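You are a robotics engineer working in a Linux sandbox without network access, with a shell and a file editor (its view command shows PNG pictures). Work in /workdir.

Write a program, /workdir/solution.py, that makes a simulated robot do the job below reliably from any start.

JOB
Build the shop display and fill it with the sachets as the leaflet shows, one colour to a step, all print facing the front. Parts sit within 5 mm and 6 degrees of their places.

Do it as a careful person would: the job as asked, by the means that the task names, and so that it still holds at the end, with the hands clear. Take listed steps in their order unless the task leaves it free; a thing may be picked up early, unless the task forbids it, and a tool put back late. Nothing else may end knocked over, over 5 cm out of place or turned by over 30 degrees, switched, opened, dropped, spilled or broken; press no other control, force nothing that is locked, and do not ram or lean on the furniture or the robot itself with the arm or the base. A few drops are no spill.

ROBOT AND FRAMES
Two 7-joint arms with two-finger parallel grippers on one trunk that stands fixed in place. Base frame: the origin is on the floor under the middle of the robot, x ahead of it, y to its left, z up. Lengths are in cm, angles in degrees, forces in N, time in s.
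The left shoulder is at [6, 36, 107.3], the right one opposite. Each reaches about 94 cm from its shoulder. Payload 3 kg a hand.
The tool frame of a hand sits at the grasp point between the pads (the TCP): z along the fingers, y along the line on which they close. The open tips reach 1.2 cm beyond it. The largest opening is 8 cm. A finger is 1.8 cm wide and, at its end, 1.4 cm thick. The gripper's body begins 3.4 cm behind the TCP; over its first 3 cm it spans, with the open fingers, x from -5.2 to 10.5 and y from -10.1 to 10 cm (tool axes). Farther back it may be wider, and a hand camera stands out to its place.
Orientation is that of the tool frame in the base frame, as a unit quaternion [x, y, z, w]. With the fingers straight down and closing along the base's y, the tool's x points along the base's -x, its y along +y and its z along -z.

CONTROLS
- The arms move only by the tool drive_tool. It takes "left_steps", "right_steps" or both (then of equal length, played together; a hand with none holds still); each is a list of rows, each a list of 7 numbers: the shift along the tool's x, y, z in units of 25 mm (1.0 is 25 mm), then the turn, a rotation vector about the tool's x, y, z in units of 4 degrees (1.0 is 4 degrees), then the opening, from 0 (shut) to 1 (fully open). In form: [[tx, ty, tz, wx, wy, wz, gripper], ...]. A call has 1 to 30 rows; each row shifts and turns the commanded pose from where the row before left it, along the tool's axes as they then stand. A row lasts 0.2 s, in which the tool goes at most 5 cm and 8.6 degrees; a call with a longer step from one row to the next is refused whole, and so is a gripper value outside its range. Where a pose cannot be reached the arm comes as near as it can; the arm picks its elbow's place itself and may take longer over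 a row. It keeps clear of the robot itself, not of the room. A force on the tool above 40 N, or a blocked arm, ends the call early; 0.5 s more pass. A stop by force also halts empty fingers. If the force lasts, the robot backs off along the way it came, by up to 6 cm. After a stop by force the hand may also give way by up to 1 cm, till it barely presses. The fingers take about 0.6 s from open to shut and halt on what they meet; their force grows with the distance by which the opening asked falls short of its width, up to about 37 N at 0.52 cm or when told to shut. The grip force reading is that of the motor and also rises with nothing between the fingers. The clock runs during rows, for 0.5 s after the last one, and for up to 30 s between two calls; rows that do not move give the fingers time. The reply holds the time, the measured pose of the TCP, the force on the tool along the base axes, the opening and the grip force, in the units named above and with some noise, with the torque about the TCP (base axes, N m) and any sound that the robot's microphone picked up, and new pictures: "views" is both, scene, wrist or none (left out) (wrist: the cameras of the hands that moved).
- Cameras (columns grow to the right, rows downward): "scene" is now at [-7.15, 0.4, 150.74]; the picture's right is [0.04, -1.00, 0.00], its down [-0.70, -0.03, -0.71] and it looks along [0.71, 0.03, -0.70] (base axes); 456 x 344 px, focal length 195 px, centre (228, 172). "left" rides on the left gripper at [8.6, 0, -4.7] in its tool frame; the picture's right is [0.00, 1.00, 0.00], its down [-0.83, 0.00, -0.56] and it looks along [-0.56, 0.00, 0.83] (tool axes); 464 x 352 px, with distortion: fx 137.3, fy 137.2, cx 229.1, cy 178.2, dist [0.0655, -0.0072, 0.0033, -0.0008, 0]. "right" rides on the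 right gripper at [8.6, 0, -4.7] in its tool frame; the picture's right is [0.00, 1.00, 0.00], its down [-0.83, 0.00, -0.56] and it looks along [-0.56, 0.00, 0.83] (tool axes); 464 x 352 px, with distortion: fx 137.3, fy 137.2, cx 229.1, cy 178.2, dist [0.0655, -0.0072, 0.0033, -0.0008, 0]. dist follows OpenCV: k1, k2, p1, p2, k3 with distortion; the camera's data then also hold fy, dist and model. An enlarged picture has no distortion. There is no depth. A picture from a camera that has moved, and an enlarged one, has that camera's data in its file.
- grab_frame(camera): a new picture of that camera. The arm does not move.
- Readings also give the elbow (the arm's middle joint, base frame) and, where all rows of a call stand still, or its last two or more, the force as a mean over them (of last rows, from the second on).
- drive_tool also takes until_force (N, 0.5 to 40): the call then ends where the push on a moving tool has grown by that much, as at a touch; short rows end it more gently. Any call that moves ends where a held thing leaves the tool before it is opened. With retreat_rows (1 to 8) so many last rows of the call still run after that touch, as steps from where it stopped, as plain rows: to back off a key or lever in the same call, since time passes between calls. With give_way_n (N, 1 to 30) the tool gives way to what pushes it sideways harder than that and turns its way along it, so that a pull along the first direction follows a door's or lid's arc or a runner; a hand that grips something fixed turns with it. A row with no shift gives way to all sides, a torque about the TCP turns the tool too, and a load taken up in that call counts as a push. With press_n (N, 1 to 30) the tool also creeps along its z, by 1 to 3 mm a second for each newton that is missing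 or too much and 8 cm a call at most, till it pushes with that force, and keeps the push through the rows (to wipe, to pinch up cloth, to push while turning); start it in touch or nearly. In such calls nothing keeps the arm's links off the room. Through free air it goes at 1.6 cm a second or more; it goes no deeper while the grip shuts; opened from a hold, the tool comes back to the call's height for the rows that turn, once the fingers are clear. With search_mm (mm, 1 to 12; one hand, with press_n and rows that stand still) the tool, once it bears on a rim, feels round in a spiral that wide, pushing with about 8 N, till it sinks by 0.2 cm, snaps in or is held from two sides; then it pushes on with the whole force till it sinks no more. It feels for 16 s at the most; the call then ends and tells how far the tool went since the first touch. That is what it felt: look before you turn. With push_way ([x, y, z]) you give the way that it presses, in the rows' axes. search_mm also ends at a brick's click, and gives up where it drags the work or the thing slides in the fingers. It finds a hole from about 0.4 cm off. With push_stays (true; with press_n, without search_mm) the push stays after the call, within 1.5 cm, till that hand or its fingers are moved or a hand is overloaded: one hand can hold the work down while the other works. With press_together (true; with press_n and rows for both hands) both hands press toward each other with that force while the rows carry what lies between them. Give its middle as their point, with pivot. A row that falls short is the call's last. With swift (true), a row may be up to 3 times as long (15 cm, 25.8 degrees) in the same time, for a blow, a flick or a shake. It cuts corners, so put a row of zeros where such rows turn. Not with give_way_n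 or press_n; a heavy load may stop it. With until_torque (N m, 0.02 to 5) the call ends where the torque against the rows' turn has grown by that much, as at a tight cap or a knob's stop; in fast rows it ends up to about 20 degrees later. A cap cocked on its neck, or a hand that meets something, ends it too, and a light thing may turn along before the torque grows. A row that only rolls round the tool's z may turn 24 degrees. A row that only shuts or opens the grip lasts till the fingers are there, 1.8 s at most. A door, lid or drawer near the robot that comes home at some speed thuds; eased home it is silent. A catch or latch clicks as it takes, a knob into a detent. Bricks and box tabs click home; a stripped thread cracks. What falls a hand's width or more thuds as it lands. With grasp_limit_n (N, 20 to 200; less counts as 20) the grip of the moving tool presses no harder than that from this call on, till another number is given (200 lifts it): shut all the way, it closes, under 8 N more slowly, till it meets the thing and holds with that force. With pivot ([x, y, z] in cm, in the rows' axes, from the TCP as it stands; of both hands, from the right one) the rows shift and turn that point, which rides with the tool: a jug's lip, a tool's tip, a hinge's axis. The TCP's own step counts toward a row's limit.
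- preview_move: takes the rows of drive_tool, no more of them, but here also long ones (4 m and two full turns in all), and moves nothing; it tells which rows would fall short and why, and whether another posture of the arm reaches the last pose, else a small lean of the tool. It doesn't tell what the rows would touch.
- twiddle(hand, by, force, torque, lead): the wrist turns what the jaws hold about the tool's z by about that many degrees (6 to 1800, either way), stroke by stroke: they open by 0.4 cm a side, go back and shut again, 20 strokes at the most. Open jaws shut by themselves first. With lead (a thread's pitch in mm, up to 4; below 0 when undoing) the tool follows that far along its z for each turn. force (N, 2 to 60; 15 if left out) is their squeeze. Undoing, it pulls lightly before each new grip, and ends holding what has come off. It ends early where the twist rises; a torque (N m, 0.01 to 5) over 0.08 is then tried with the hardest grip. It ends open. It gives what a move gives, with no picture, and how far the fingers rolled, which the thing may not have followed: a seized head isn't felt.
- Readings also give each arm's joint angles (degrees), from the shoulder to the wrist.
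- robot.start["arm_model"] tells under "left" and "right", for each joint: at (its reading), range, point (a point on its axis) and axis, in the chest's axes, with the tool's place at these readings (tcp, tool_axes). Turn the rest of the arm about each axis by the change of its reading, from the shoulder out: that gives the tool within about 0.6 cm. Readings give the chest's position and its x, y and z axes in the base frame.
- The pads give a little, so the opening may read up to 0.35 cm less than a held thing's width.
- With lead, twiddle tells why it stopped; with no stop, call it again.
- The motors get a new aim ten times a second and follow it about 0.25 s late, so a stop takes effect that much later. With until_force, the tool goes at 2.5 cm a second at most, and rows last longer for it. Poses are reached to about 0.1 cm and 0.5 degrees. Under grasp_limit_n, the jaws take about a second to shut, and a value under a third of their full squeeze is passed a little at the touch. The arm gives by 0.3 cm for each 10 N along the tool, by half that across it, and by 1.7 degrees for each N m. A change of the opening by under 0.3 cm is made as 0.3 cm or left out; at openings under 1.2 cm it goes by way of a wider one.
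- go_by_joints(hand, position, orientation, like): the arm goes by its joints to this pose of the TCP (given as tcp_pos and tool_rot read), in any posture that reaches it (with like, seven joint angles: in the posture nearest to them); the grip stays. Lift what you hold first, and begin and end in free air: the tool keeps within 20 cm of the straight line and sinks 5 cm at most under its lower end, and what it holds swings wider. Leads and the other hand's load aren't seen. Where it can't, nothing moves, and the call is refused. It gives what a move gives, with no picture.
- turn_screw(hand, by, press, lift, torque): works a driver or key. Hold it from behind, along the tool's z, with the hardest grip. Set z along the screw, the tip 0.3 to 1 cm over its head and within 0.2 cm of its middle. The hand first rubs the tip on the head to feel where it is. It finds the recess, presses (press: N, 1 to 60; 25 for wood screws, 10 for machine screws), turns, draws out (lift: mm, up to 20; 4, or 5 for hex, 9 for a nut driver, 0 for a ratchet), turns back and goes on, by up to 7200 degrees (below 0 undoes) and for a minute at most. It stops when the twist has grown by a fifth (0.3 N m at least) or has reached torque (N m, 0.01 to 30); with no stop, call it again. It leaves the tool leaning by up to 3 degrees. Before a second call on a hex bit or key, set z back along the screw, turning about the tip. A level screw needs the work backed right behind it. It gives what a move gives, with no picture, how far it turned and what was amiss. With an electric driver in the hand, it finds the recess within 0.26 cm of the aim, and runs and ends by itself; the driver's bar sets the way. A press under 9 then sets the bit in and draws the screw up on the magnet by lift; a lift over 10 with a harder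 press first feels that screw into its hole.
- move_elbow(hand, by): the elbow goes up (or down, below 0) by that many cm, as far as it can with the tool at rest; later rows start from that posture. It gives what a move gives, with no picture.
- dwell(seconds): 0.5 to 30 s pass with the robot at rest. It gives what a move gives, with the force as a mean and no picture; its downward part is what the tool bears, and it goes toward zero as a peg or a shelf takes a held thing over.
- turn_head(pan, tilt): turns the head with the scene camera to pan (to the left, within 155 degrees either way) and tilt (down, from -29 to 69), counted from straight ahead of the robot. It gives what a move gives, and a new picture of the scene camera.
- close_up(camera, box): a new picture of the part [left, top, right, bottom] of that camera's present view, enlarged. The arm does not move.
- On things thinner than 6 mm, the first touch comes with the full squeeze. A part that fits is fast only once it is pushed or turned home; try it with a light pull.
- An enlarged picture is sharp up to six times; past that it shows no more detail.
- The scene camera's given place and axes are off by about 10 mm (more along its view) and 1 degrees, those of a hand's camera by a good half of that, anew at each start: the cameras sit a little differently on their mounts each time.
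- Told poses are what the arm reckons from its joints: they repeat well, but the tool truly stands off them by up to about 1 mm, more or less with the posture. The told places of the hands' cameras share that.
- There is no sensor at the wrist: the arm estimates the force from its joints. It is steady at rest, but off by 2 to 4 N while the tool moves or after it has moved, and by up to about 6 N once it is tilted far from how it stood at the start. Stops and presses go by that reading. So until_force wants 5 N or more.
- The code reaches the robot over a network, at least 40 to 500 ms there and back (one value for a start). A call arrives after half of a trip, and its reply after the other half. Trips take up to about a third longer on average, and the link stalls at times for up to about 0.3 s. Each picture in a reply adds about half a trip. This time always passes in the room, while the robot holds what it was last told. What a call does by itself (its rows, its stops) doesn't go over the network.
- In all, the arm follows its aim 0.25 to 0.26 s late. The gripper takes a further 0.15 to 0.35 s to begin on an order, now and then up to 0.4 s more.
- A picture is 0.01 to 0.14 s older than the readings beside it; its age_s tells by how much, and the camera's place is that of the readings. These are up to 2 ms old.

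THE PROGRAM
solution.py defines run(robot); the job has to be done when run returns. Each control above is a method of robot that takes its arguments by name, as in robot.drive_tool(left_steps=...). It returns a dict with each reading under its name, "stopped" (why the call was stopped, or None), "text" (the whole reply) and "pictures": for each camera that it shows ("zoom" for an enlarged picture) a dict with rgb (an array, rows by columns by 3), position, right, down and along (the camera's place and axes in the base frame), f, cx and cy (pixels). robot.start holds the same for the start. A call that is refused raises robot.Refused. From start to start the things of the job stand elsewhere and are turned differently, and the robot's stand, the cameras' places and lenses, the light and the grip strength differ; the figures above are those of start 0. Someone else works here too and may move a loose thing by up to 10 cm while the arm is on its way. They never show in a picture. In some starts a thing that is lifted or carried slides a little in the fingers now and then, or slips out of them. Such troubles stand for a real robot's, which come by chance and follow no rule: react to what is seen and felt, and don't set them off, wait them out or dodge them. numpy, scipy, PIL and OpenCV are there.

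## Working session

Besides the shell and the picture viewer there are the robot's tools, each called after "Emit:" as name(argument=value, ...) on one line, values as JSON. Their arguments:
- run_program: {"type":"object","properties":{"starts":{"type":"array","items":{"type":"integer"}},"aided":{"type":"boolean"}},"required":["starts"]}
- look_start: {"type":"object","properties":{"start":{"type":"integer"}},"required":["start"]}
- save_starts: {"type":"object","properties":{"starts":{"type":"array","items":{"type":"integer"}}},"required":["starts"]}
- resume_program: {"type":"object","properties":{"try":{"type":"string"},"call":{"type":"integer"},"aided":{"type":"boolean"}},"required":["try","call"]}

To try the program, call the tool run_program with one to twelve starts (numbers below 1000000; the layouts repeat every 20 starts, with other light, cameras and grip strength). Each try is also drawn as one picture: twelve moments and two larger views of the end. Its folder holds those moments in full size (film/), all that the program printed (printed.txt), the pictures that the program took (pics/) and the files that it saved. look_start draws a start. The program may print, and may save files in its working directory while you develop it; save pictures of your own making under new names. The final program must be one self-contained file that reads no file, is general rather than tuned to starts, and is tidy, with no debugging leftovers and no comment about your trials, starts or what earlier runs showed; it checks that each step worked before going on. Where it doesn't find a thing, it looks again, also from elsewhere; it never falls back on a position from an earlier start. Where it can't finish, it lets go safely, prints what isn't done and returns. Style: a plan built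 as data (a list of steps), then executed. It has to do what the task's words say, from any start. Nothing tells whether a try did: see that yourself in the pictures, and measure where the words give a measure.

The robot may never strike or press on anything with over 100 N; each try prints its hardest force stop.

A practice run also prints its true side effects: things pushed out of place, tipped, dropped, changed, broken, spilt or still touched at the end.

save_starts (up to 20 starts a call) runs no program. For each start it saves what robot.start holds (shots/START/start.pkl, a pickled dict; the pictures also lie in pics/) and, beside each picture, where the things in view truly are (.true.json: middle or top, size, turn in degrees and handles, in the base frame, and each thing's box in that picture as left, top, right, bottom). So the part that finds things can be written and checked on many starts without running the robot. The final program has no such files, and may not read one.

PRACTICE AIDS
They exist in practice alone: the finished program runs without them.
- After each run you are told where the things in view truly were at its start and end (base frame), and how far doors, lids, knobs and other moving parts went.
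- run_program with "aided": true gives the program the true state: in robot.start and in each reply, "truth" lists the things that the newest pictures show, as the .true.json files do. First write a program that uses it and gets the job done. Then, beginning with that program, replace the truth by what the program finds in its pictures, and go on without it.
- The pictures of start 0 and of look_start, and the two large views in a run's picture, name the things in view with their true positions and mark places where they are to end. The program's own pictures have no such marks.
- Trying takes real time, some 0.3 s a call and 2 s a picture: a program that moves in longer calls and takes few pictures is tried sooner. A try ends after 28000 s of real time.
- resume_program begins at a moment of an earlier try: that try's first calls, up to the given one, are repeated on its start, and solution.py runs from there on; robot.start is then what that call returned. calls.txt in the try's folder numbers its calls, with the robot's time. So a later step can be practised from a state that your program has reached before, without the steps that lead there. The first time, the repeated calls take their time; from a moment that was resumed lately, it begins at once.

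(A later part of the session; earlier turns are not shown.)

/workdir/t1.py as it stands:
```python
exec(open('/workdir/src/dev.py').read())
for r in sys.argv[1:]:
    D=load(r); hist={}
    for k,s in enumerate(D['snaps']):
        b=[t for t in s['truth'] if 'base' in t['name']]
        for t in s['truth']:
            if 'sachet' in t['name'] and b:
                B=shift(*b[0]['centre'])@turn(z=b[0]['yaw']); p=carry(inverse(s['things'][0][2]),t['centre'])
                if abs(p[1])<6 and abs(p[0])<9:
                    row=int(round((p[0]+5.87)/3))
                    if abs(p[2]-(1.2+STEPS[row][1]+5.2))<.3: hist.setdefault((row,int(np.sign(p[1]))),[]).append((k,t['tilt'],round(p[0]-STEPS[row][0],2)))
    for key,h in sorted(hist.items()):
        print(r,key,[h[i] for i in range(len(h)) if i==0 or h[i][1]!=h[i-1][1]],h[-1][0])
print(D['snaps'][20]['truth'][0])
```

Emit:
run_program(starts=[63,42], aided=true)

```text
start 63: the program ran to its end; ended at 1033 s after 549 calls; force stops 0; side effects: none; picture: runs/021_start63/film.png
truly, at the start (base frame, cm): display base middle [72.8, 3.4, 73.0], turned -89.0 degrees; stepped side middle [65.8, -35.1, 79.0], turned -93.0 degrees; stepped side middle [65.6, -39.5, 79.0], turned -93.0 degrees; pocket rail middle [73.3, 41.0, 74.0], turned 0.0 degrees; pocket rail middle [73.3, 36.0, 74.0], turned 0.0 degrees; pocket rail middle [73.3, 31.0, 74.0], turned 0.0 degrees; pocket rail middle [73.3, 26.0, 74.0], turned 0.0 degrees; pocket rail middle [73.3, 21.0, 74.0], turned 0.0 degrees; moringa sachet middle [68.2, -26.3, 77.8], turned -93.0 degrees; moringa sachet middle [61.4, -16.6, 77.8], turned -93.0 degrees; roselle sachet middle [71.8, -26.4, 77.8], turned -93.0 degrees; roselle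 sachet middle [65.0, -16.7, 77.8], turned -93.0 degrees; lemongrass sachet middle [57.8, -16.4, 77.8], turned -93.0 degrees; lemongrass sachet middle [64.6, -26.1, 77.8], turned -93.0 degrees; blue pea sachet middle [61.0, -25.9, 77.8], turned -93.0 degrees; blue pea sachet middle [72.2, -17.0, 77.8], turned -93.0 degrees
truly, at the end (base frame, cm): display base middle [60.2, 3.1, 73.0], turned -89.0 degrees; stepped side middle [61.6, 12.9, 79.0], turned -89.0 degrees; stepped side middle [62.0, -6.7, 79.0], turned -89.0 degrees; pocket rail middle [66.5, 3.3, 82.4], turned -89.0 degrees; pocket rail middle [63.5, 3.0, 80.8], turned -89.0 degrees; pocket rail middle [60.5, 3.0, 79.2], turned -89.0 degrees; pocket rail middle [57.5, 2.9, 77.6], turned -89.0 degrees; pocket rail middle [54.4, 2.9, 76.0], turned -89.0 degrees; moringa sachet middle [54.3, -1.9, 80.4], turned -89.0 degrees; moringa sachet middle [54.5, 7.6, 80.4], turned -89.0 degrees; roselle sachet middle [57.7, -1.8, 82.0], turned -89.0 degrees; roselle sachet middle [57.7, 7.7, 82.0], turned -89.0 degrees; lemongrass sachet middle [60.7, 7.7, 83.6], turned -89.0 degrees; lemongrass sachet middle [60.7, -1.8, 83.6], turned -89.0 degrees; blue pea sachet middle [63.7, -1.8, 85.2], turned -89.0 degrees; blue pea sachet middle [63.7, 7.7, 85.2], turned -89.0 degrees
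The display is built and filled.

start 42: the program ran to its end; ended at 1000 s after 567 calls; force stops 0; side effects: none; picture: runs/021_start42/film.png
truly, at the start (base frame, cm): display base middle [66.7, -1.8, 73.0], turned -95.0 degrees; stepped side middle [61.3, -40.3, 79.0], turned -90.0 degrees; stepped side middle [61.3, -44.7, 79.0], turned -90.0 degrees; pocket rail middle [66.7, 38.3, 74.0], turned -164.0 degrees; pocket rail middle [67.9, 31.3, 74.0], turned 3.0 degrees; pocket rail middle [68.2, 26.3, 74.0], turned 3.0 degrees; pocket rail middle [68.5, 21.3, 74.0], turned 3.0 degrees; pocket rail middle [68.8, 16.3, 74.0], turned 3.0 degrees; moringa sachet middle [63.3, -31.4, 77.8], turned -90.0 degrees; moringa sachet middle [56.1, -22.0, 77.8], turned -90.0 degrees; roselle sachet middle [66.9, -31.4, 77.8], turned -90.0 degrees; roselle sachet middle [59.7, -22.0, 77.8], turned -90.0 degrees; lemongrass sachet middle [52.5, -22.0, 77.8], turned -90.0 degrees; lemongrass sachet middle [59.7, -31.4, 77.8], turned -90.0 degrees; blue pea sachet middle [56.1, -31.4, 77.8], turned -90.0 degrees; blue pea sachet middle [66.9, -22.0, 77.8], turned -90.0 degrees
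truly, at the end (base frame, cm): display base middle [57.3, -2.1, 73.0], turned -95.0 degrees; stepped side middle [59.5, 7.6, 79.0], turned -95.0 degrees; stepped side middle [58.0, -12.0, 79.0], turned -95.0 degrees; pocket rail middle [63.4, -2.7, 82.4], turned -94.0 degrees; pocket rail middle [60.4, -2.5, 80.8], turned 86.0 degrees; pocket rail middle [57.4, -2.2, 79.2], turned 86.0 degrees; pocket rail middle [54.4, -2.0, 77.6], turned 86.0 degrees; pocket rail middle [51.4, -1.7, 76.0], turned 86.0 degrees; moringa sachet middle [51.0, -6.3, 80.4], turned -94.0 degrees; moringa sachet middle [51.4, 2.9, 80.4], turned -94.0 degrees; roselle sachet middle [53.7, -6.7, 82.0], turned -94.0 degrees; roselle sachet middle [54.4, 2.7, 82.0], turned -94.0 degrees; lemongrass sachet middle [57.5, 2.5, 83.6], turned -94.0 degrees; lemongrass sachet middle [56.9, -6.9, 83.6], turned -94.0 degrees; blue pea sachet middle [59.9, -7.2, 85.2], turned -94.0 degrees; blue pea sachet middle [60.4, 2.3, 85.2], turned -94.0 degrees
The display is built and filled.
```

```bash
cd /workdir && wc -l src/*.py solution.py && grep tops runs/021*/log.txt | head -40; OMP_NUM_THREADS=1 python3 t1.py 021_start63 021_start42
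```

```text
   215 src/a_model.py
   297 src/b_vision.py
    91 src/b_where.py
   230 src/c_robot.py
    94 src/d_grips.py
    73 src/dev.py
   139 src/e_bench.py
   246 src/f_finder.py
   503 src/g_builder.py
    39 src/h_plan.py
    67 src/z_debug.py
  1921 solution.py
  3915 total
runs/021_start42/log.txt:[452 c269 s55] tops [-0.24 -0.86] ['<sachet est-true [ 0.   -0.26 -0.05] yaw -95.0 tilt 1>', '<sachet est-true [-0.19 -0.03  0.03] yaw -95.0 tilt 6>']
runs/021_start42/log.txt:[468 c277 s56] tops [-0.13  0.28] ['<sachet est-true [ 0.02 -0.3  -0.04] yaw -95.0 tilt 0>', '<sachet est-true [-0.08  0.02 -0.04] yaw -95.0 tilt 1>']
runs/021_start42/log.txt:[537 c319 s66] tops [0.59 0.87] ['<sachet est-true [-0.03 -0.02  0.06] yaw -95.0 tilt 3>', '<sachet est-true [-0.05 -0.06  0.05] yaw -95.0 tilt 5>']
runs/021_start42/log.txt:[562 c331 s67] tops [-0.5  -0.59] ['<sachet est-true [-0.02 -0.13  0.08] yaw -95.0 tilt 3>', '<sachet est-true [-0.07  0.02  0.08] yaw -95.0 tilt 3>']
runs/021_start42/log.txt:[633 c373 s77] tops [-0.3   0.63] ['<sachet est-true [0.   0.03 0.05] yaw -95.0 tilt 1>', '<sachet est-true [-0.12  0.02  0.06] yaw -95.0 tilt 4>']
runs/021_start42/log.txt:[650 c381 s78] tops [-0.34 -0.48] ['<sachet est-true [0.06 0.03 0.07] yaw -95.0 tilt 2>', '<sachet est-true [-0.07  0.01  0.07] yaw -95.0 tilt 3>']
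runs/021_start42/log.txt:[722 c423 s88] tops [-0.03 -0.79] ['<sachet est-true [-0.02 -0.05  0.06] yaw -95.0 tilt 0>', '<sachet est-true [-0.1  -0.03  0.02] yaw -95.0 tilt 6>']
runs/021_start42/log.txt:[739 c431 s89] tops [-0.09 -0.57] ['<sachet est-true [ 0.04 -0.06  0.07] yaw -95.0 tilt 0>', '<sachet est-true [-0.05 -0.06  0.03] yaw -95.0 tilt 4>']
runs/021_start42/log.txt:[811 c473 s99] tops [0.58 0.64] ['<sachet est-true [ 3.3  -0.18  1.69] yaw -95.0 tilt 0>', '<sachet est-true [ 3.48 -0.27  1.67] yaw -95.0 tilt 4>']
runs/021_start42/log.txt:[838 c485 s100] tops [-0.62 -0.59] ['<sachet est-true [ 2.79 -0.14  1.7 ] yaw -95.0 tilt 0>', '<sachet est-true [ 2.94 -0.18  1.66] yaw -95.0 tilt 4>']
runs/021_start42/log.txt:[861 c497 s101] tops [0.04 0.37] ['<sachet est-true [ 3.18 -0.08  1.73] yaw -95.0 tilt 0>', '<sachet est-true [ 3.4  -0.24  1.68] yaw -95.0 tilt 4>']
runs/021_start63/log.txt:[470 c265 s54] tops [0.64 0.48] ['<sachet est-true [-0.   -0.08  0.05] yaw -89.0 tilt 3>', '<sachet est-true [ 0.13 -0.17  0.05] yaw -89.0 tilt 2>']
runs/021_start63/log.txt:[486 c273 s55] tops [-0.29  0.44] ['<sachet est-true [-0.04  0.04  0.08] yaw -89.0 tilt 2>', '<sachet est-true [ 0.11 -0.17  0.05] yaw -89.0 tilt 2>']
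runs/021_start63/log.txt:[562 c315 s65] tops [ 0.27 -0.82] ['<sachet est-true [ 0.04 -0.19  0.09] yaw -89.0 tilt 1>', '<sachet est-true [ 0.02 -0.17  0.03] yaw -89.0 tilt 6>']
runs/021_start63/log.txt:[580 c323 s66] tops [0.27 0.54] ['<sachet est-true [ 0.   -0.12  0.1 ] yaw -89.0 tilt 1>', '<sachet est-true [ 0.15 -0.14  0.05] yaw -89.0 tilt 3>']
runs/021_start63/log.txt:[655 c365 s76] tops [-0.01 -0.77] ['<sachet est-true [ 0.06 -0.03  0.08] yaw -89.0 tilt 0>', '<sachet est-true [0.1  0.09 0.03] yaw -89.0 tilt 5>']
runs/021_start63/log.txt:[673 c373 s77] tops [0.23 0.51] ['<sachet est-true [ 0.07 -0.22  0.1 ] yaw -89.0 tilt 0>', '<sachet est-true [ 0.2  -0.05  0.08] yaw -89.0 tilt 3>']
runs/021_start63/log.txt:[750 c415 s87] tops [ 0.24 -0.85] ['<sachet est-true [0.06 0.2  0.09] yaw -89.0 tilt 1>', '<sachet est-true [ 0.06 -0.12  0.05] yaw -89.0 tilt 6>']
runs/021_start63/log.txt:[769 c423 s88] tops [0.26 0.52] ['<sachet est-true [-0.    0.1   0.09] yaw -89.0 tilt 1>', '<sachet est-true [ 0.12 -0.07  0.1 ] yaw -89.0 tilt 3>']
runs/021_start63/log.txt:[846 c465 s98] tops [ 0.36 -0.83] ['<sachet est-true [3.11 0.48 1.71] yaw -89.0 tilt 1>', '<sachet est-true [2.42 0.12 1.64] yaw -89.0 tilt 3>']
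runs/021_start63/log.txt:[866 c473 s99] tops [0.4  0.48] ['<sachet est-true [3.08 0.48 1.73] yaw -89.0 tilt 1>', '<sachet est-true [3.11 0.19 1.67] yaw -89.0 tilt 3>']
021_start63 (0, -1) [(51, 3, np.float64(0.22)), (54, 2, np.float64(-0.27))] 114
021_start63 (0, 1) [(47, 2, np.float64(0.12))] 114
021_start63 (1, -1) [(62, 1, np.float64(0.15))] 114
021_start63 (1, 1) [(58, 1, np.float64(0.12)), (62, 6, np.float64(-0.35)), (65, 3, np.float64(0.24))] 114
021_start63 (2, -1) [(73, 0, np.float64(0.04))] 114
021_start63 (2, 1) [(69, 0, np.float64(0.03)), (73, 5, np.float64(-0.36)), (76, 3, np.float64(0.22))] 114
021_start63 (3, -1) [(84, 1, np.float64(0.15))] 114
021_start63 (3, 1) [(80, 0, np.float64(0.05)), (84, 6, np.float64(-0.34)), (87, 3, np.float64(0.27))] 114
021_start42 (0, -1) [(52, 1, np.float64(-0.05)), (55, 0, np.float64(0.02))] 116
021_start42 (0, 1) [(48, 2, np.float64(0.0)), (52, 6, np.float64(-0.21)), (55, 1, np.float64(0.28)), (105, 5, np.float64(-0.21))] 116
021_start42 (1, -1) [(63, 3, np.float64(0.39))] 116
021_start42 (1, 1) [(59, 4, np.float64(0.4)), (63, 5, np.float64(0.51)), (66, 3, np.float64(-0.2)), (74, 4, np.float64(-0.19))] 116
021_start42 (2, -1) [(74, 1, np.float64(-0.01)), (77, 2, np.float64(-0.0))] 116
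021_start42 (2, 1) [(70, 3, np.float64(0.4)), (74, 4, np.float64(0.52)), (77, 3, np.float64(-0.07))] 116
021_start42 (3, -1) [(85, 0, np.float64(0.11))] 116
021_start42 (3, 1) [(81, 1, np.float64(0.03)), (85, 6, np.float64(-0.26)), (88, 4, np.float64(-0.16)), (114, 5, np.float64(-0.28))] 116
{'name': 'display base', 'centre': [57.3, -2.1, 73.0], 'size': [23.6, 23.5, 2.0], 'yaw': -95.0, 'tilt': 0, 'foot_top_z': [72.0, 74.0]}
```

```bash
cd /workdir && cat src/g_builder.py
```

```text
# ---------------------------------------------------------------------------- handling things


TRIES = 3


class Builder(Finder):
    """Slides the carriers, takes up the parts and sets them into the display."""

    def slide(self, arm, carrier, place):
        """Slides the base (by fingertips set in its front slots) or the rack (by an empty holder)."""
        self.park(self.other(arm))
        for _ in range(5):
            self.locate(arm, carrier)
            way = place - carrier.pose[:3, 3]
            if np.linalg.norm(way) < 1.5:
                return
            if carrier is self.base:
                arm.opening, hold = OPEN, shift(TAG_X, 0, 1.6) @ turn(y=-28) @ shift(0.9, 0, TIP) @ DOWN
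            else:
                arm.opening, hold = 3.0, shift(-4, RACK_SIDES[0][1], 2.1) @ DOWN
            self.travel(arm, shift(-1, 0, 3.5) @ carrier.pose @ hold)
            if not self.follow([self.cameras.shoot(arm.name, outline(carrier))], carrier):
                continue
            touch, way = carrier.pose @ hold, place - carrier.pose[:3, 3]
            if carrier is self.base:
                arm.move(shift(z=1) @ touch, shift(z=-0.4) @ touch, step=0.3, until_force=8)
                arm.move(*[arm.aim] * 6, shift(*way) @ arm.aim, step=0.7, press_n=10, push_way=(-arm.aim[2, :3]).tolist())
                arm.aim = arm.pose
            else:
                arm.move(shift(z=2) @ touch, touch, step=0.5, until_force=8)
                arm.set_opening(0.0)
                arm.move(shift(*way) @ arm.aim, step=0.7)
                arm.set_opening(3.0)
            for thing in self.group(carrier):
                thing.pose = shift(*way) @ thing.pose
            arm.glide(shift(-0.5, 0, 3) @ arm.aim)
        raise Trouble(f"the {carrier} does not slide")

    def draw_base_near(self):
        """Slides the base toward the robot till both hands reach its back with the fingers straight down."""
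        start, best = self.base.pose, None
        self.homes.setdefault(self.base, start[:3, 3])
        beside = min(self.rails, key=lambda rail: rail.pose[1, 3])
        for angle in range(-16, 17, 2):
            way, clearances = np.zeros(3), []
            while (self.right.stretch(self.base.pose @ shift(HEADER_X, 0, 31) @ DOWN) > 68
                   or self.base.pose[0, 3] > max(beside.pose[0, 3] - 11.5, 54)):
                way += carry(turn(z=angle), (-1, 0, 0))
                self.base.pose = shift(*way) @ start
                clearances.append(min(1.5, *(clearance(self.base, t) for t in [self.rack, self.tray] + self.rails)))
            self.base.pose = start
            rating = np.mean(clearances + [0]) + min(clearances + [9]) - 0.003 * abs(angle)
            if best is None or rating > best[0]:
                best = rating, way
        self.slide(self.left, self.base, start[:3, 3] + best[1])

    def draw_rack_near(self):
        """Slides the emptied rack toward the robot if the header in it is out of reach."""
        beyond = self.right.stretch(self.rack.pose @ self.holders[self.header][1] @ shift(z=24) @ DOWN) - 70.5
        if beyond > 0:
            self.homes.setdefault(self.rack, self.rack.pose[:3, 3])
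            self.slide(self.right, self.rack, self.rack.pose[:3, 3] - (beyond + 2, 0.5, 0))

    def slide_back(self, kind):
        carrier = self.carriers[CARRIERS.index(kind)]
        if carrier in self.homes:
            self.slide(self.left if carrier is self.base else self.right, carrier, self.homes[carrier])

    # ------------------------------------------------------------------------ taking up

    def grip_in_holder(self, part):
        """The grip for a part that stands in its holder: round it as it leans, then upright so that it does not bind."""
        if part.kind == "sachet":
            return self.grip_for_sachet(part)
        arm, tool, opening, width = {
            "side": (self.right, shift(3.1, 0, 8.6) @ turn(y=-12) @ DOWN, 2.2, 0.6),
            "header": (self.right, shift(z=16.8) @ turn(z=90) @ DOWN, 3.0, 0.4),
            "tag": (self.left, shift(z=3.3) @ turn(y=-23) @ DOWN, OPEN, 7.0)}[part.kind]
        carrier, seat = self.seats[part]
        way_in = [shift(z=4.5) @ part.pose @ tool, shift(z=1) @ part.pose @ tool, carrier.pose @ seat @ tool]
        return Grip(arm, way_in, opening, (width, width), inverse(tool), (0, 0, 3.2))

    def grip_for_sachet(self, part):
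        """The fingers go round the sachet's top and tip it forward as far as the header behind asks for."""
        arm, seat = self.right, self.rack.pose @ self.seats[part][1]
        entries = []
        for lean, (ahead, opening) in itertools.product((2, 7, 11, 13, 15, 17, 19, 22),
                                                        ((0, 1.9), (0.35, 1.9), (0.6, 2.3), (1.2, 3.6))):
            top = carry(part.pose, SACHET_GRIP[:3, 3] - (ahead, 0, 0))
            entry = shift(*top - seat[:3, 3]) @ seat @ turn(y=-lean) @ turn(z=90) @ DOWN
            free = min(self.path_room(arm, [shift(z=z) @ entry for z in (0, 1, 4)], opening),
                       self.jaw_room(part, entry, opening))
            entries.append((min(free, 0.45) - 0.002 * lean - 0.02 * ahead, entry, opening))
        _, entry, opening = max(entries, key=lambda each: each[0])
        for lean in np.arange(2, 7, 0.5):
            sachet = seat @ leaning(lean)
            if clearance(hand_at(sachet @ SACHET_GRIP, 0.4), self.header) > 0.05:
                break
        dlog("sachet grip", _, lean_of(entry), opening, lean)  #D
        way_in = [shift(z=4.5) @ entry, entry, sachet @ SACHET_GRIP]
        return Grip(arm, way_in, opening, (0.3, 0.3), inverse(SACHET_GRIP), 2.8 * sachet[:3, 2])

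    def can_insert(self, arm, part, tool, width, place):
        """Whether a hand that holds a part in this way gets it to its place."""
        pose = self.goal(place) @ tool
        if lean_of(pose) > 45 or max(arm.strain(pose), arm.strain(shift(z=8) @ pose)) > 1:
            return False
        others = [thing for thing in self.scene if thing is not part and thing.kind != "sachet"]
        return all(room(hand_at(shift(z=z) @ pose, min(width + 1, OPEN)), others) > 0.15 for z in (0, 4)) and all(
            clearance(hand_at(pose, width + 1), sachet) > -0.5 for sachet in self.sachets if sachet in self.seats)

    def grip_loose(self, part, place):
        """The best grip for a part that lies about: one that inserts it, or else one to hand it over from."""
        pinches = pinches_of(part)
        useful = {arm: [p for p in pinches if self.can_insert(arm, part, p.tool, p.width, place)] for arm in self.arms}
        options = []
        for pinch in pinches:
            toward_upright = np.sign((part.pose @ pinch.tool)[2, 1])
            for skew in (0, 15, 30, 42, 52) if pinch.width < 1 else (0,):
                pose = part.pose @ pinch.skewed(skew * toward_upright)
                if lean_of(pose) < 100:
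                    cost = pinch.cost + (lean_of(pose) / 60) ** 2 + (skew / 30) ** 2
                    options.append((cost, pinch, skew, pose))
        found = []
        for cost, pinch, skew, pose in sorted(options, key=lambda option: option[0]):
            if len(found) >= 8 and cost > sorted(each[0] for each in found)[7]:
                break
            back = -(part.pose @ pinch.tool)[:3, 2]
            way = [shift(*distance * back) @ pose for distance in (0, 1, 2.5, 4.5)]
            for arm in self.arms:
                strain = max(arm.strain(way[0]), arm.strain(way[-1]))
                if strain > 1:
                    continue
                openings = [min(pinch.span(skew) + slack, OPEN) for slack in (1.6, 0.8)]
                above = [shift(z=z) @ way[-1] for z in (3, 7, 12)]
                free, opening = max((min(self.path_room(arm, way + above, each), self.jaw_room(part, pose, each)), each)
                                    for each in openings)
                if free < 0.04:
                    continue
                handovers = 0 if pinch in useful[arm] else 1 if any(
                    hands_apart(pinch.tool, pinch.width, p.tool, p.width) for p in useful[self.other(arm)][:40]) else 2
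                grip = Grip(arm, [way[-1], way[0]], opening, (pinch.width, pinch.span(skew)), inverse(pinch.tool))
                found.append((cost + 2.5 * handovers + 3 * max(0.5 - free, 0) + 0.3 * strain ** 4, grip))
                grip.note = (handovers, skew, pinch.depth, round(free, 2), round(strain, 2))  #D
        for cost, grip in sorted(found, key=lambda each: each[0])[:20]:
            if self.route(grip.arm, grip.way_in[0], grip.way_in[1:]):
                dlog("grip", part, grip.arm.name, cost, grip.note, ps(inverse(grip.in_hand)), lean_of(grip.way_in[0]), grip.opening)  #D
                return grip
        raise Trouble(f"no hand gets hold of the {part} as it lies")

    def look_at_part(self, arm, part):
        """Makes sure from close by that a part is still there."""
        shots = [self.cameras.shoot(arm.name, outline(part), 6.0 if part in self.seats else 3.0)]
        if part in self.seats:
            there = self.follow(shots, self.seats[part][0]) and support(shots, part, self.scene) > 0.3
        else:
            fit(shots, [part], [Play([part], 0.4 * FLAT, shift(*part.centre))], self.scene, (0.35, 0.15, 0.08))
            there = evidence(shots, part, self.scene) > -3
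        dlog("look", part, there, support(shots, part, self.scene), evidence(shots, part, self.scene), dtruth(part))  #D
        dsnap("look")  #D
        if not there and part not in self.seats:
            raise Lost(part, "is not where it was")
        if not there:
            self.locate(arm, self.seats[part][0])

    def way_out(self, arm):
        """The shift that frees a loose part best from what it lies among."""
        across = arm.pose[:3, 1]
        options = []
        ways = (np.array([0, 0, 1.0]), unit((0, 0, 1) - across[2] * across), -arm.pose[:3, 2])
        for way, length in itertools.product(ways, (2.5, 5.5, 10)):
            moves = [way * each for each in np.arange(1, length + 0.1, 1.5)] + [way * length + (0, 0, z) for z in (2, 5, 9)]
            cramp = sum(max(0.3 - self.path_room(arm, [shift(*move) @ arm.pose]), 0) for move in moves)
            options.append((cramp + 0.01 * length - 0.05 * way[2], way * length))
        return min(options, key=lambda option: option[0])[1]

    def pick(self, part, place):
        """Takes up a part. Returns the arm that holds it, and whether it is sure how the part sits in the hand."""
        seated = part in self.seats
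        grip = self.grip_in_holder(part) if seated else self.grip_loose(part, place)
        arm, planned = grip.arm, part.pose
        plain = seated or (part.kind == "rail" and part.pose[2, 2] > 0.9)
        if plain and np.linalg.norm(part.centre - self.base.centre) > 14:
            self.watch(self.other(arm), self.goal(place) @ inverse(grip.in_hand))
        else:
            self.park(self.other(arm))
        arm.opening = grip.opening
        self.travel(arm, grip.way_in[0])
        self.look_at_part(arm, part)
        if seated:
            grip = self.grip_in_holder(part)
        else:
            grip.way_in = [part.pose @ inverse(planned) @ pose for pose in grip.way_in]
        arm.opening = grip.opening
        if gap(arm.pose, grip.way_in[0])[0] > 3:
            self.travel(arm, grip.way_in[0])
        arm.glide(grip.way_in[0])
        arm.move(*grip.way_in[1:], step=0.5, angle=3, until_force=9)
        arrived = gap(arm.pose, grip.way_in[-1])[0] < 0.5
        if arrived:
            arm.set_opening(0.0)
        if not arrived or not max(grip.widths[0] - 0.4, 0.1) < arm.width < grip.widths[1] + 0.25:
            arm.set_opening(grip.opening)
            arm.move(*grip.way_in[-2::-1], step=1.0)
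            arm.glide(shift(z=5) @ arm.aim)
            if not seated:
                raise Lost(part, "was not caught by the fingers")
            self.locate(arm, self.seats[part][0])
            raise Trouble(f"the {part} was not caught by the fingers")
        miss = inverse(arm.pose) @ grip.way_in[-1]
        arm.held, arm.in_hand = part, shift(miss[0, 3], 0, miss[2, 3]) @ turn(y=turn_of(miss)[1]) @ grip.in_hand
        arm.stands_at(arm.pose)
        if seated:
            self.draw_out(grip)
        else:
            arm.move(shift(*self.way_out(arm)) @ arm.aim, step=0.5)
        return arm, plain

    def draw_out(self, grip):
        """Lifts the held part out of its holder; if it binds there, sets it down again."""
        arm, part = grip.arm, grip.arm.held
        seat, start, force, width = self.seats.pop(part), arm.aim, min(arm.force[2], 0), arm.width
        arm.move(shift(*grip.way_out) @ start, step=0.5)
        dlog("drawn", part, arm.force[2] - force, arm.width - width)  #D
        if arm.force[2] < force - 5 or arm.width > width + 0.04:
            arm.move(start, step=0.3)
            arm.held, self.seats[part] = None, seat
            arm.set_opening(grip.opening)
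            arm.glide(shift(z=5) @ start)
            self.locate(arm, seat[0])
            raise Trouble(f"the {part} binds in its holder")

    def fit_load(self, arm, shots, reach):
        """Finds how the held part has slid and turned between the pads."""
        if reach:
            seek(shots, Play([arm.held], (0.5 * reach, 0, 0.5 * reach, 0, 6 * reach, 0), arm.pose), self.scene, 2.5 * reach)
        fit(shots, [arm.held], [Play([arm.held], (0.3, 0, 0.3, 0, 3, 0), arm.pose)], self.scene, (0.35, 0.15, 0.08))
        return evidence(shots, arm.held, self.scene), inverse(arm.pose) @ arm.held.pose

    def inspect(self, arm):
        """Shows both faces of the held part to the other hand's camera, to learn how it sits and where its print is."""
        part, other = arm.held, self.other(arm)
        ratings = np.zeros(len(part.flips()))
        self.park(other)
        if arm.wound_up():
            self.park(arm)
        for yaw in (-30, -190):
            self.hover(arm, shift(50, 14 * arm.side, TABLE + 24) @ turn(z=yaw * arm.side) @ DOWN)
            self.view(other, part.centre, 70 * arm.side, 62, 36, 22)
            shots = [self.cameras.shoot(each.name, outline(part), 8) for each in self.arms]
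            results = []
            for swing in (0, 15, -15, 30, -30, 45, -45, 60, -60, 80, -80):
                for number, flip in enumerate(part.flips()):
                    part.pose = arm.pose @ turn(y=swing) @ arm.in_hand @ flip
                    results.append((*self.fit_load(arm, shots, 1.5), number, support(shots, part, self.scene)))
                _, in_hand, number, share = max(results, key=lambda result: result[0])
                if share > 0.65:
                    break
            ratings += [max(result[0] for result in results if result[2] == each) for each in range(len(ratings))]
            arm.in_hand = in_hand @ inverse(part.flips()[number])
            arm.stands_at(arm.pose)
            dlog("inspect", part, ratings, share, ps(inverse(arm.in_hand)), dtruth(part))  #D
            dsnap("inspect")  #D
        arm.in_hand = arm.in_hand @ part.flips()[ratings.argmax() if ratings.max() > ratings[0] + 4 else 0]
        arm.stands_at(arm.pose)

    def meeting(self, giver, tool):
        """A pose for the giving hand at which the other hand reaches the part with its tool placed so."""
        taker, to_taker = self.other(giver), giver.in_hand @ tool
        options = []
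        for rotation in Rotation.random(1500, random_state=0).as_rotvec(degrees=True):
            pose = shift(54, 0, TABLE + 22) @ turn(*rotation) @ shift(*-to_taker[:3, 3] / 2)
            pair = (giver, pose), (taker, pose @ to_taker)
            if max(lean_of(each) for _, each in pair) < 100:
                crossing = sum(arm.side * each[1, 2] for arm, each in pair)
                options.append((max(arm.strain(each) for arm, each in pair) + 0.25 * crossing, pose))
        for _, pose in sorted(options, key=lambda option: option[0])[:6]:
            for rise in range(0, 24, 2):
                giving = shift(z=rise) @ pose
                taking = [giving @ to_taker @ shift(z=-back) for back in (7, 0)]
                others = [thing for thing in self.scene if thing is not giver.held]
                if self.path_room(giver, [giving]) > 2 and all(room(hand_at(each, OPEN), others) > 2 for each in taking):
                    break
            aside = shift(y=10 * taker.side) @ taking[0]
            if self.route(giver, giving) and self.route(taker, aside, taking):
                return giving
        return None

    def hand_over(self, giver, place):
        """Passes the held part to the other hand: in a grip that inserts it, or else in one that leaves room for that."""
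        part, taker = giver.held, self.other(giver)
        self.park(taker)
        pinches = [pinch for pinch in pinches_of(part) if pinch.depth > 1]
        useful = {arm: [p for p in pinches if self.can_insert(arm, part, p.tool, p.width, place)] for arm in self.arms}
        passing = (pinch for pinch in pinches
                   if any(hands_apart(pinch.tool, pinch.width, p.tool, p.width) for p in useful[giver][:5]))
        possible = (pinch for pinch in itertools.chain(useful[taker], passing)
                    if hands_apart(inverse(giver.in_hand), giver.width, pinch.tool, pinch.width))
        for pinch in itertools.islice(possible, 12):
            giving = self.meeting(giver, pinch.tool)
            if giving is not None:
                break
        else:
            raise Trouble(f"the {part} cannot be passed to the other hand")
        dlog("handover", part, pinch in useful[taker], ps(pinch.tool), ps(giving), lean_of(giving), lean_of(giving @ giver.in_hand @ pinch.tool))  #D
        self.travel(giver, giving)
        taker.opening = min(pinch.width + 2, OPEN)
        self.travel(taker, shift(y=10 * taker.side) @ part.pose @ pinch.tool @ shift(z=-7))
        taker.glide(part.pose @ pinch.tool @ shift(z=-7), step=1.5)
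        giver.in_hand = self.fit_load(giver, [self.cameras.shoot(arm.name, outline(part)) for arm in self.arms], 0)[1]
        dsnap("handover")  #D
        target = part.pose @ pinch.tool
        taker.glide(target @ shift(z=-5), step=1.0)
        taker.move(target, target, step=0.5, until_force=10)
        if gap(taker.pose, target)[0] < 0.5:
            taker.set_opening(0.0)
        if max(pinch.width - 0.4, 0.1) < taker.width < pinch.width + 0.25:
            taker.held, taker.in_hand, giver.held = part, inverse(pinch.tool), None
        leaving = giver if taker.held else taker
        leaving.set_opening(min(leaving.width + 2, OPEN))
        leaving.move(leaving.aim @ shift(z=-6), shift(y=10 * leaving.side) @ leaving.aim @ shift(z=-8), step=1.0)
        self.park(leaving)
        if giver.held:
            raise Trouble(f"the {taker.name} hand did not get hold of the {part}")
        return taker

    # ------------------------------------------------------------------------ setting in

    def look_at_display(self, arm, part):
        """Fits the display and a part, held over it or just let go, to pictures from both hands."""
        watcher = self.other(arm)
        shots = [self.cameras.shoot(watcher.name, outline(part, self.base), 2.5),
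                 self.cameras.shoot(arm.name, np.r_[outline(part), [part.pose[:3, 3] - (0, 0, 3)]], 3.0)]
        if not self.follow(shots[:1], self.base):
            self.locate(watcher, self.base)
            raise Trouble("the display was not where it had been")
        self.fit_display(arm, part, shots)
        dsnap("display", part=self.scene.index(part))  #D
        return shots

    def fit_display(self, arm, part, shots):
        """The part is fitted from where it is expected and from the best of a wider search; the better one counts."""
        group, results = [thing for thing in self.group(self.base) if thing is not part], []
        spread, frame = (IN_HAND, arm.pose) if arm.held else (np.array(SEATED[part.kind]), part.pose)
        expected = part.pose
        plays = [Play(group, 0.3 * FLAT)] + [Play([each], SEATED[each.kind]) for each in group[1:]]
        plays += [ShotPlay([shot], [size] * 3 + [0.1] * 3) for shot, size in zip(shots, (0.15, 0.03))]
        fit(shots, group, plays, self.scene, (0.3, 0.1))
        for reach in (0, 2):
            part.pose = expected
            if reach:
                seek(shots, Play([part], reach * spread, frame), self.scene, 2.5)
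            fit(shots, [part], [Play([part], spread, frame)], self.scene, (0.2, 0.1) if reach else (0.4, 0.2, 0.1))
            results.append((evidence(shots, part, self.scene) - 2 * reach, part.pose))
        part.pose = max(results, key=lambda result: result[0])[1]
        fit(shots, group + [part], plays + [Play([part], spread, frame)], self.scene)
        dlog("inhand" if arm.held else "let go", ps(inverse(expected) @ part.pose), [round(r[0]) for r in results], [round(support([s], part, self.scene), 2) for s in shots], dtruth(part), dtruth(self.base))  #D
        if arm.held:
            arm.in_hand = inverse(arm.pose) @ part.pose

    def insert(self, arm, place):
        """Feels the held part into its slot, down to the floor of that."""
        part = arm.held
        above = shift(z=MOUTHS[part.kind][0] + 1.3)
        self.watch(self.other(arm), self.goal(place) @ inverse(arm.in_hand))
        self.travel(arm, self.goal(place) @ above @ inverse(arm.in_hand))
        for wiggle in (0, 0.12, 0.2, 0.3, 0.4):
            if support(self.look_at_display(arm, part), part, self.scene) < 0.42:
                raise Trouble(f"the {part} does not hang in the hand as it should")
            goal, to_tool = self.goal(place), inverse(arm.in_hand)
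            way = [goal @ pose @ to_tool for pose in way_into_slot(part.kind, wiggle)]
            arm.move(way[0], way[0], step=0.3, angle=2)
            foot = arm.in_hand[:3, 3]
            error = shift(*np.clip(carry(way[0], foot) - carry(arm.pose, foot), -0.2, 0.2) * 0.7)
            free = arm.move(*(error @ pose for pose in way[1:]), step=0.15, angle=1.2, until_force=9 + 8 * wiggle)
            dlog("entry", part, wiggle, free, part.pose[2, 3] - goal[2, 3], error[:3, 3], arm.force)  #D
            if free or part.pose[2, 3] - goal[2, 3] < MOUTHS[part.kind][-1] - 0.5:
                arm.move(error @ goal @ shift(z=-0.2) @ to_tool, step=0.25, until_force=12)
                dlog("seat", ps(inverse(goal) @ part.pose), arm.force)  #D
                if part.pose[2, 3] - goal[2, 3] < 0.22 + wiggle / 2:
                    return
            arm.move(shift(z=(goal @ above)[2, 3] - part.pose[2, 3]) @ arm.aim, step=0.5)
            arm.glide(goal @ above @ to_tool)
        raise Trouble(f"the {part} does not go into its slot")

    def let_go(self, arm, place):
        """Opens the hand, takes it up and checks that the part stands in its place."""
        part, arm.held, width = arm.held, None, arm.width
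        if part.kind == "sachet":  # it comes to rest upright between the barely opened fingers
            arm.set_opening(THICKNESS["sachet"] + 0.2)
        arm.set_opening(min(width + 1.1, OPEN))
        part.pose = self.goal(place)
        arm.move(shift(z=3) @ arm.aim, step=1.0)
        arm.opening = max(arm.opening, 3.0)
        arm.move(*[arm.drawn_in(shift(z=4) @ arm.aim, 71)] * 2)
        shots = self.look_at_display(arm, part)
        dlog("placed", place, support(shots, part, self.scene), evidence(shots, part, self.scene), ps(inverse(self.goal(place)) @ part.pose), dtruth(part))  #D
        if not self.shows_seated(shots, part):
            part.pose = self.goal(place)
            shots = self.front_views(arm)
            self.fit_display(arm, part, shots)
            dsnap("front", part=self.scene.index(part))  #D
            if not self.shows_seated(shots, part):
                raise Lost(part, "does not show in its place")

    def shows_seated(self, shots, part):
        """Whether the pictures show a part as fitted, and not rather with one end up on the rim of its slot."""
        seated, rim = part.pose, MOUTHS[part.kind][-1]
        ratings = [evidence(shots, part, self.scene)]
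        for cocked in (by_corner(part.kind, 0.15, 0, rim), by_corner(part.kind, -0.15, -rim, -rim)):
            part.pose = seated @ cocked
            fit(shots, [part], [Play([part], (0.2, 0.2, 0.1, 0.5, 0.5, 0.5))], self.scene, (0.3, 0.1))
            ratings.append(evidence(shots, part, self.scene) - 3)
        part.pose = seated
        dlog("seated?", np.array(ratings))  #D
        return np.argmax(ratings) == 0 and support(shots, part, self.scene) > 0.5

    def straighten(self, step):
        """Tips each sachet of a step that leans far over to the other side of its pocket, where its foot stands."""
        arm, places = self.right, [("sachet", step, side) for side in (-1, 1)]
        fork = shift(z=0.65) @ SACHET_GRIP
        for _ in range(5):
            arm.opening = 1.8
            self.watch(self.left, self.goal(places[1]) @ fork)
            self.hover(arm, shift(z=6) @ self.goal(places[0]) @ fork)
            self.fit_display(arm, self.built[places[1]], self.look_at_display(arm, self.built[places[0]]))
            tops = [carry(inverse(self.goal(place)) @ self.built[place].pose, (0, 0, 10))[0] for place in places]
            dlog("tops", np.array(tops), [dtruth(self.built[place]) for place in places])  #D
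            if np.abs(tops).max() < 0.6:
                return
            for place, top in zip(places, tops):
                if abs(top) > 0.5:
                    start, end, clear = (self.goal(place) @ shift(x) @ fork for x in np.sign(top) * np.array([abs(top), -1.1, -0.5]))
                    arm.glide(shift(z=4) @ start, shift(z=2) @ start)
                    if arm.move(start, step=0.5, until_force=7):
                        arm.move(end, end, step=0.2)
                    arm.glide(shift(z=0.5) @ clear, shift(z=4) @ clear, step=0.7)
        raise Trouble(f"the sachets of step {step + 1} lean too far")

    def next_part(self, kind, colour):
        """Of the parts of this sort, the one that lies on top and nearest to the display."""
        stock = [p for p in self.parts if p.kind == kind and p.colour == colour and p not in self.built.values()]

        def order(part):
            lifted = Thing(kind, shift(z=1.5) @ part.pose, colour)
            covered = any(clearance(lifted, other) < -0.2 for other in stock if other is not part)
            return part in self.seats, covered, abs(part.centre[1] - self.base.centre[1])

        return min(stock, key=order)

    def install(self, place, colour=None):
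        """Brings a part to a place of the display, from wherever it is by now."""
        arm, sure = next((arm for arm in self.arms if arm.held), None), False
        part = arm.held if arm else self.next_part(place[0], colour)
        if arm or not self.sits_at(part, self.goal(place)):
            if not arm:
                arm, sure = self.pick(part, place)
            if not sure:
                self.inspect(arm)
            for _ in range(3):
                if not (sure and part in self.holders or self.can_insert(arm, part, inverse(arm.in_hand), arm.width, place)):
                    arm = self.hand_over(arm, place)
            self.insert(arm, place)
            self.let_go(arm, place)
        self.built[place] = part
        self.seats[part] = self.base, inverse(self.base.pose) @ self.goal(place)

    def clear_hands(self):
        """Parks the empty hands, the higher one first."""
        for arm in sorted(self.arms, key=lambda arm: -arm.pose[2, 3]):
            if not arm.held:
                self.park(arm)

    def put_down(self):
        """Sets whatever a hand still holds on the bare table in front."""
        for arm in (arm for arm in self.arms if arm.held):
            self.hover(arm, shift(45, 22 * arm.side, TABLE + 3) @ turn(z=-90 * arm.side) @ DOWN)
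            arm.move(shift(z=-room(arm.held, []) - 0.3) @ arm.aim, step=0.4, until_force=8)
            arm.held = None
            arm.set_opening(OPEN)
            arm.move(shift(z=8) @ arm.aim)
        self.clear_hands()

    def carry_out(self, action, arguments):
        """Does one step of the plan, trying anew after each mishap. Returns whether it got done."""
        for attempt in range(TRIES):
            try:
                if attempt or any(arm.wound_up() for arm in self.arms):
                    self.clear_hands()
                for part in list(self.lost):
                    self.search(part)
                action(self, *arguments)
                return True
            except (Trouble, self.robot.Refused) as trouble:
                print(f"Setback: {trouble}.")
                dlog("TROUBLE", trouble)  #D
                if isinstance(trouble, Lost):
                    self.lost[trouble.part], trouble.part.pose = trouble.part.pose, None
                dsnap("trouble")  #D
        return False
```

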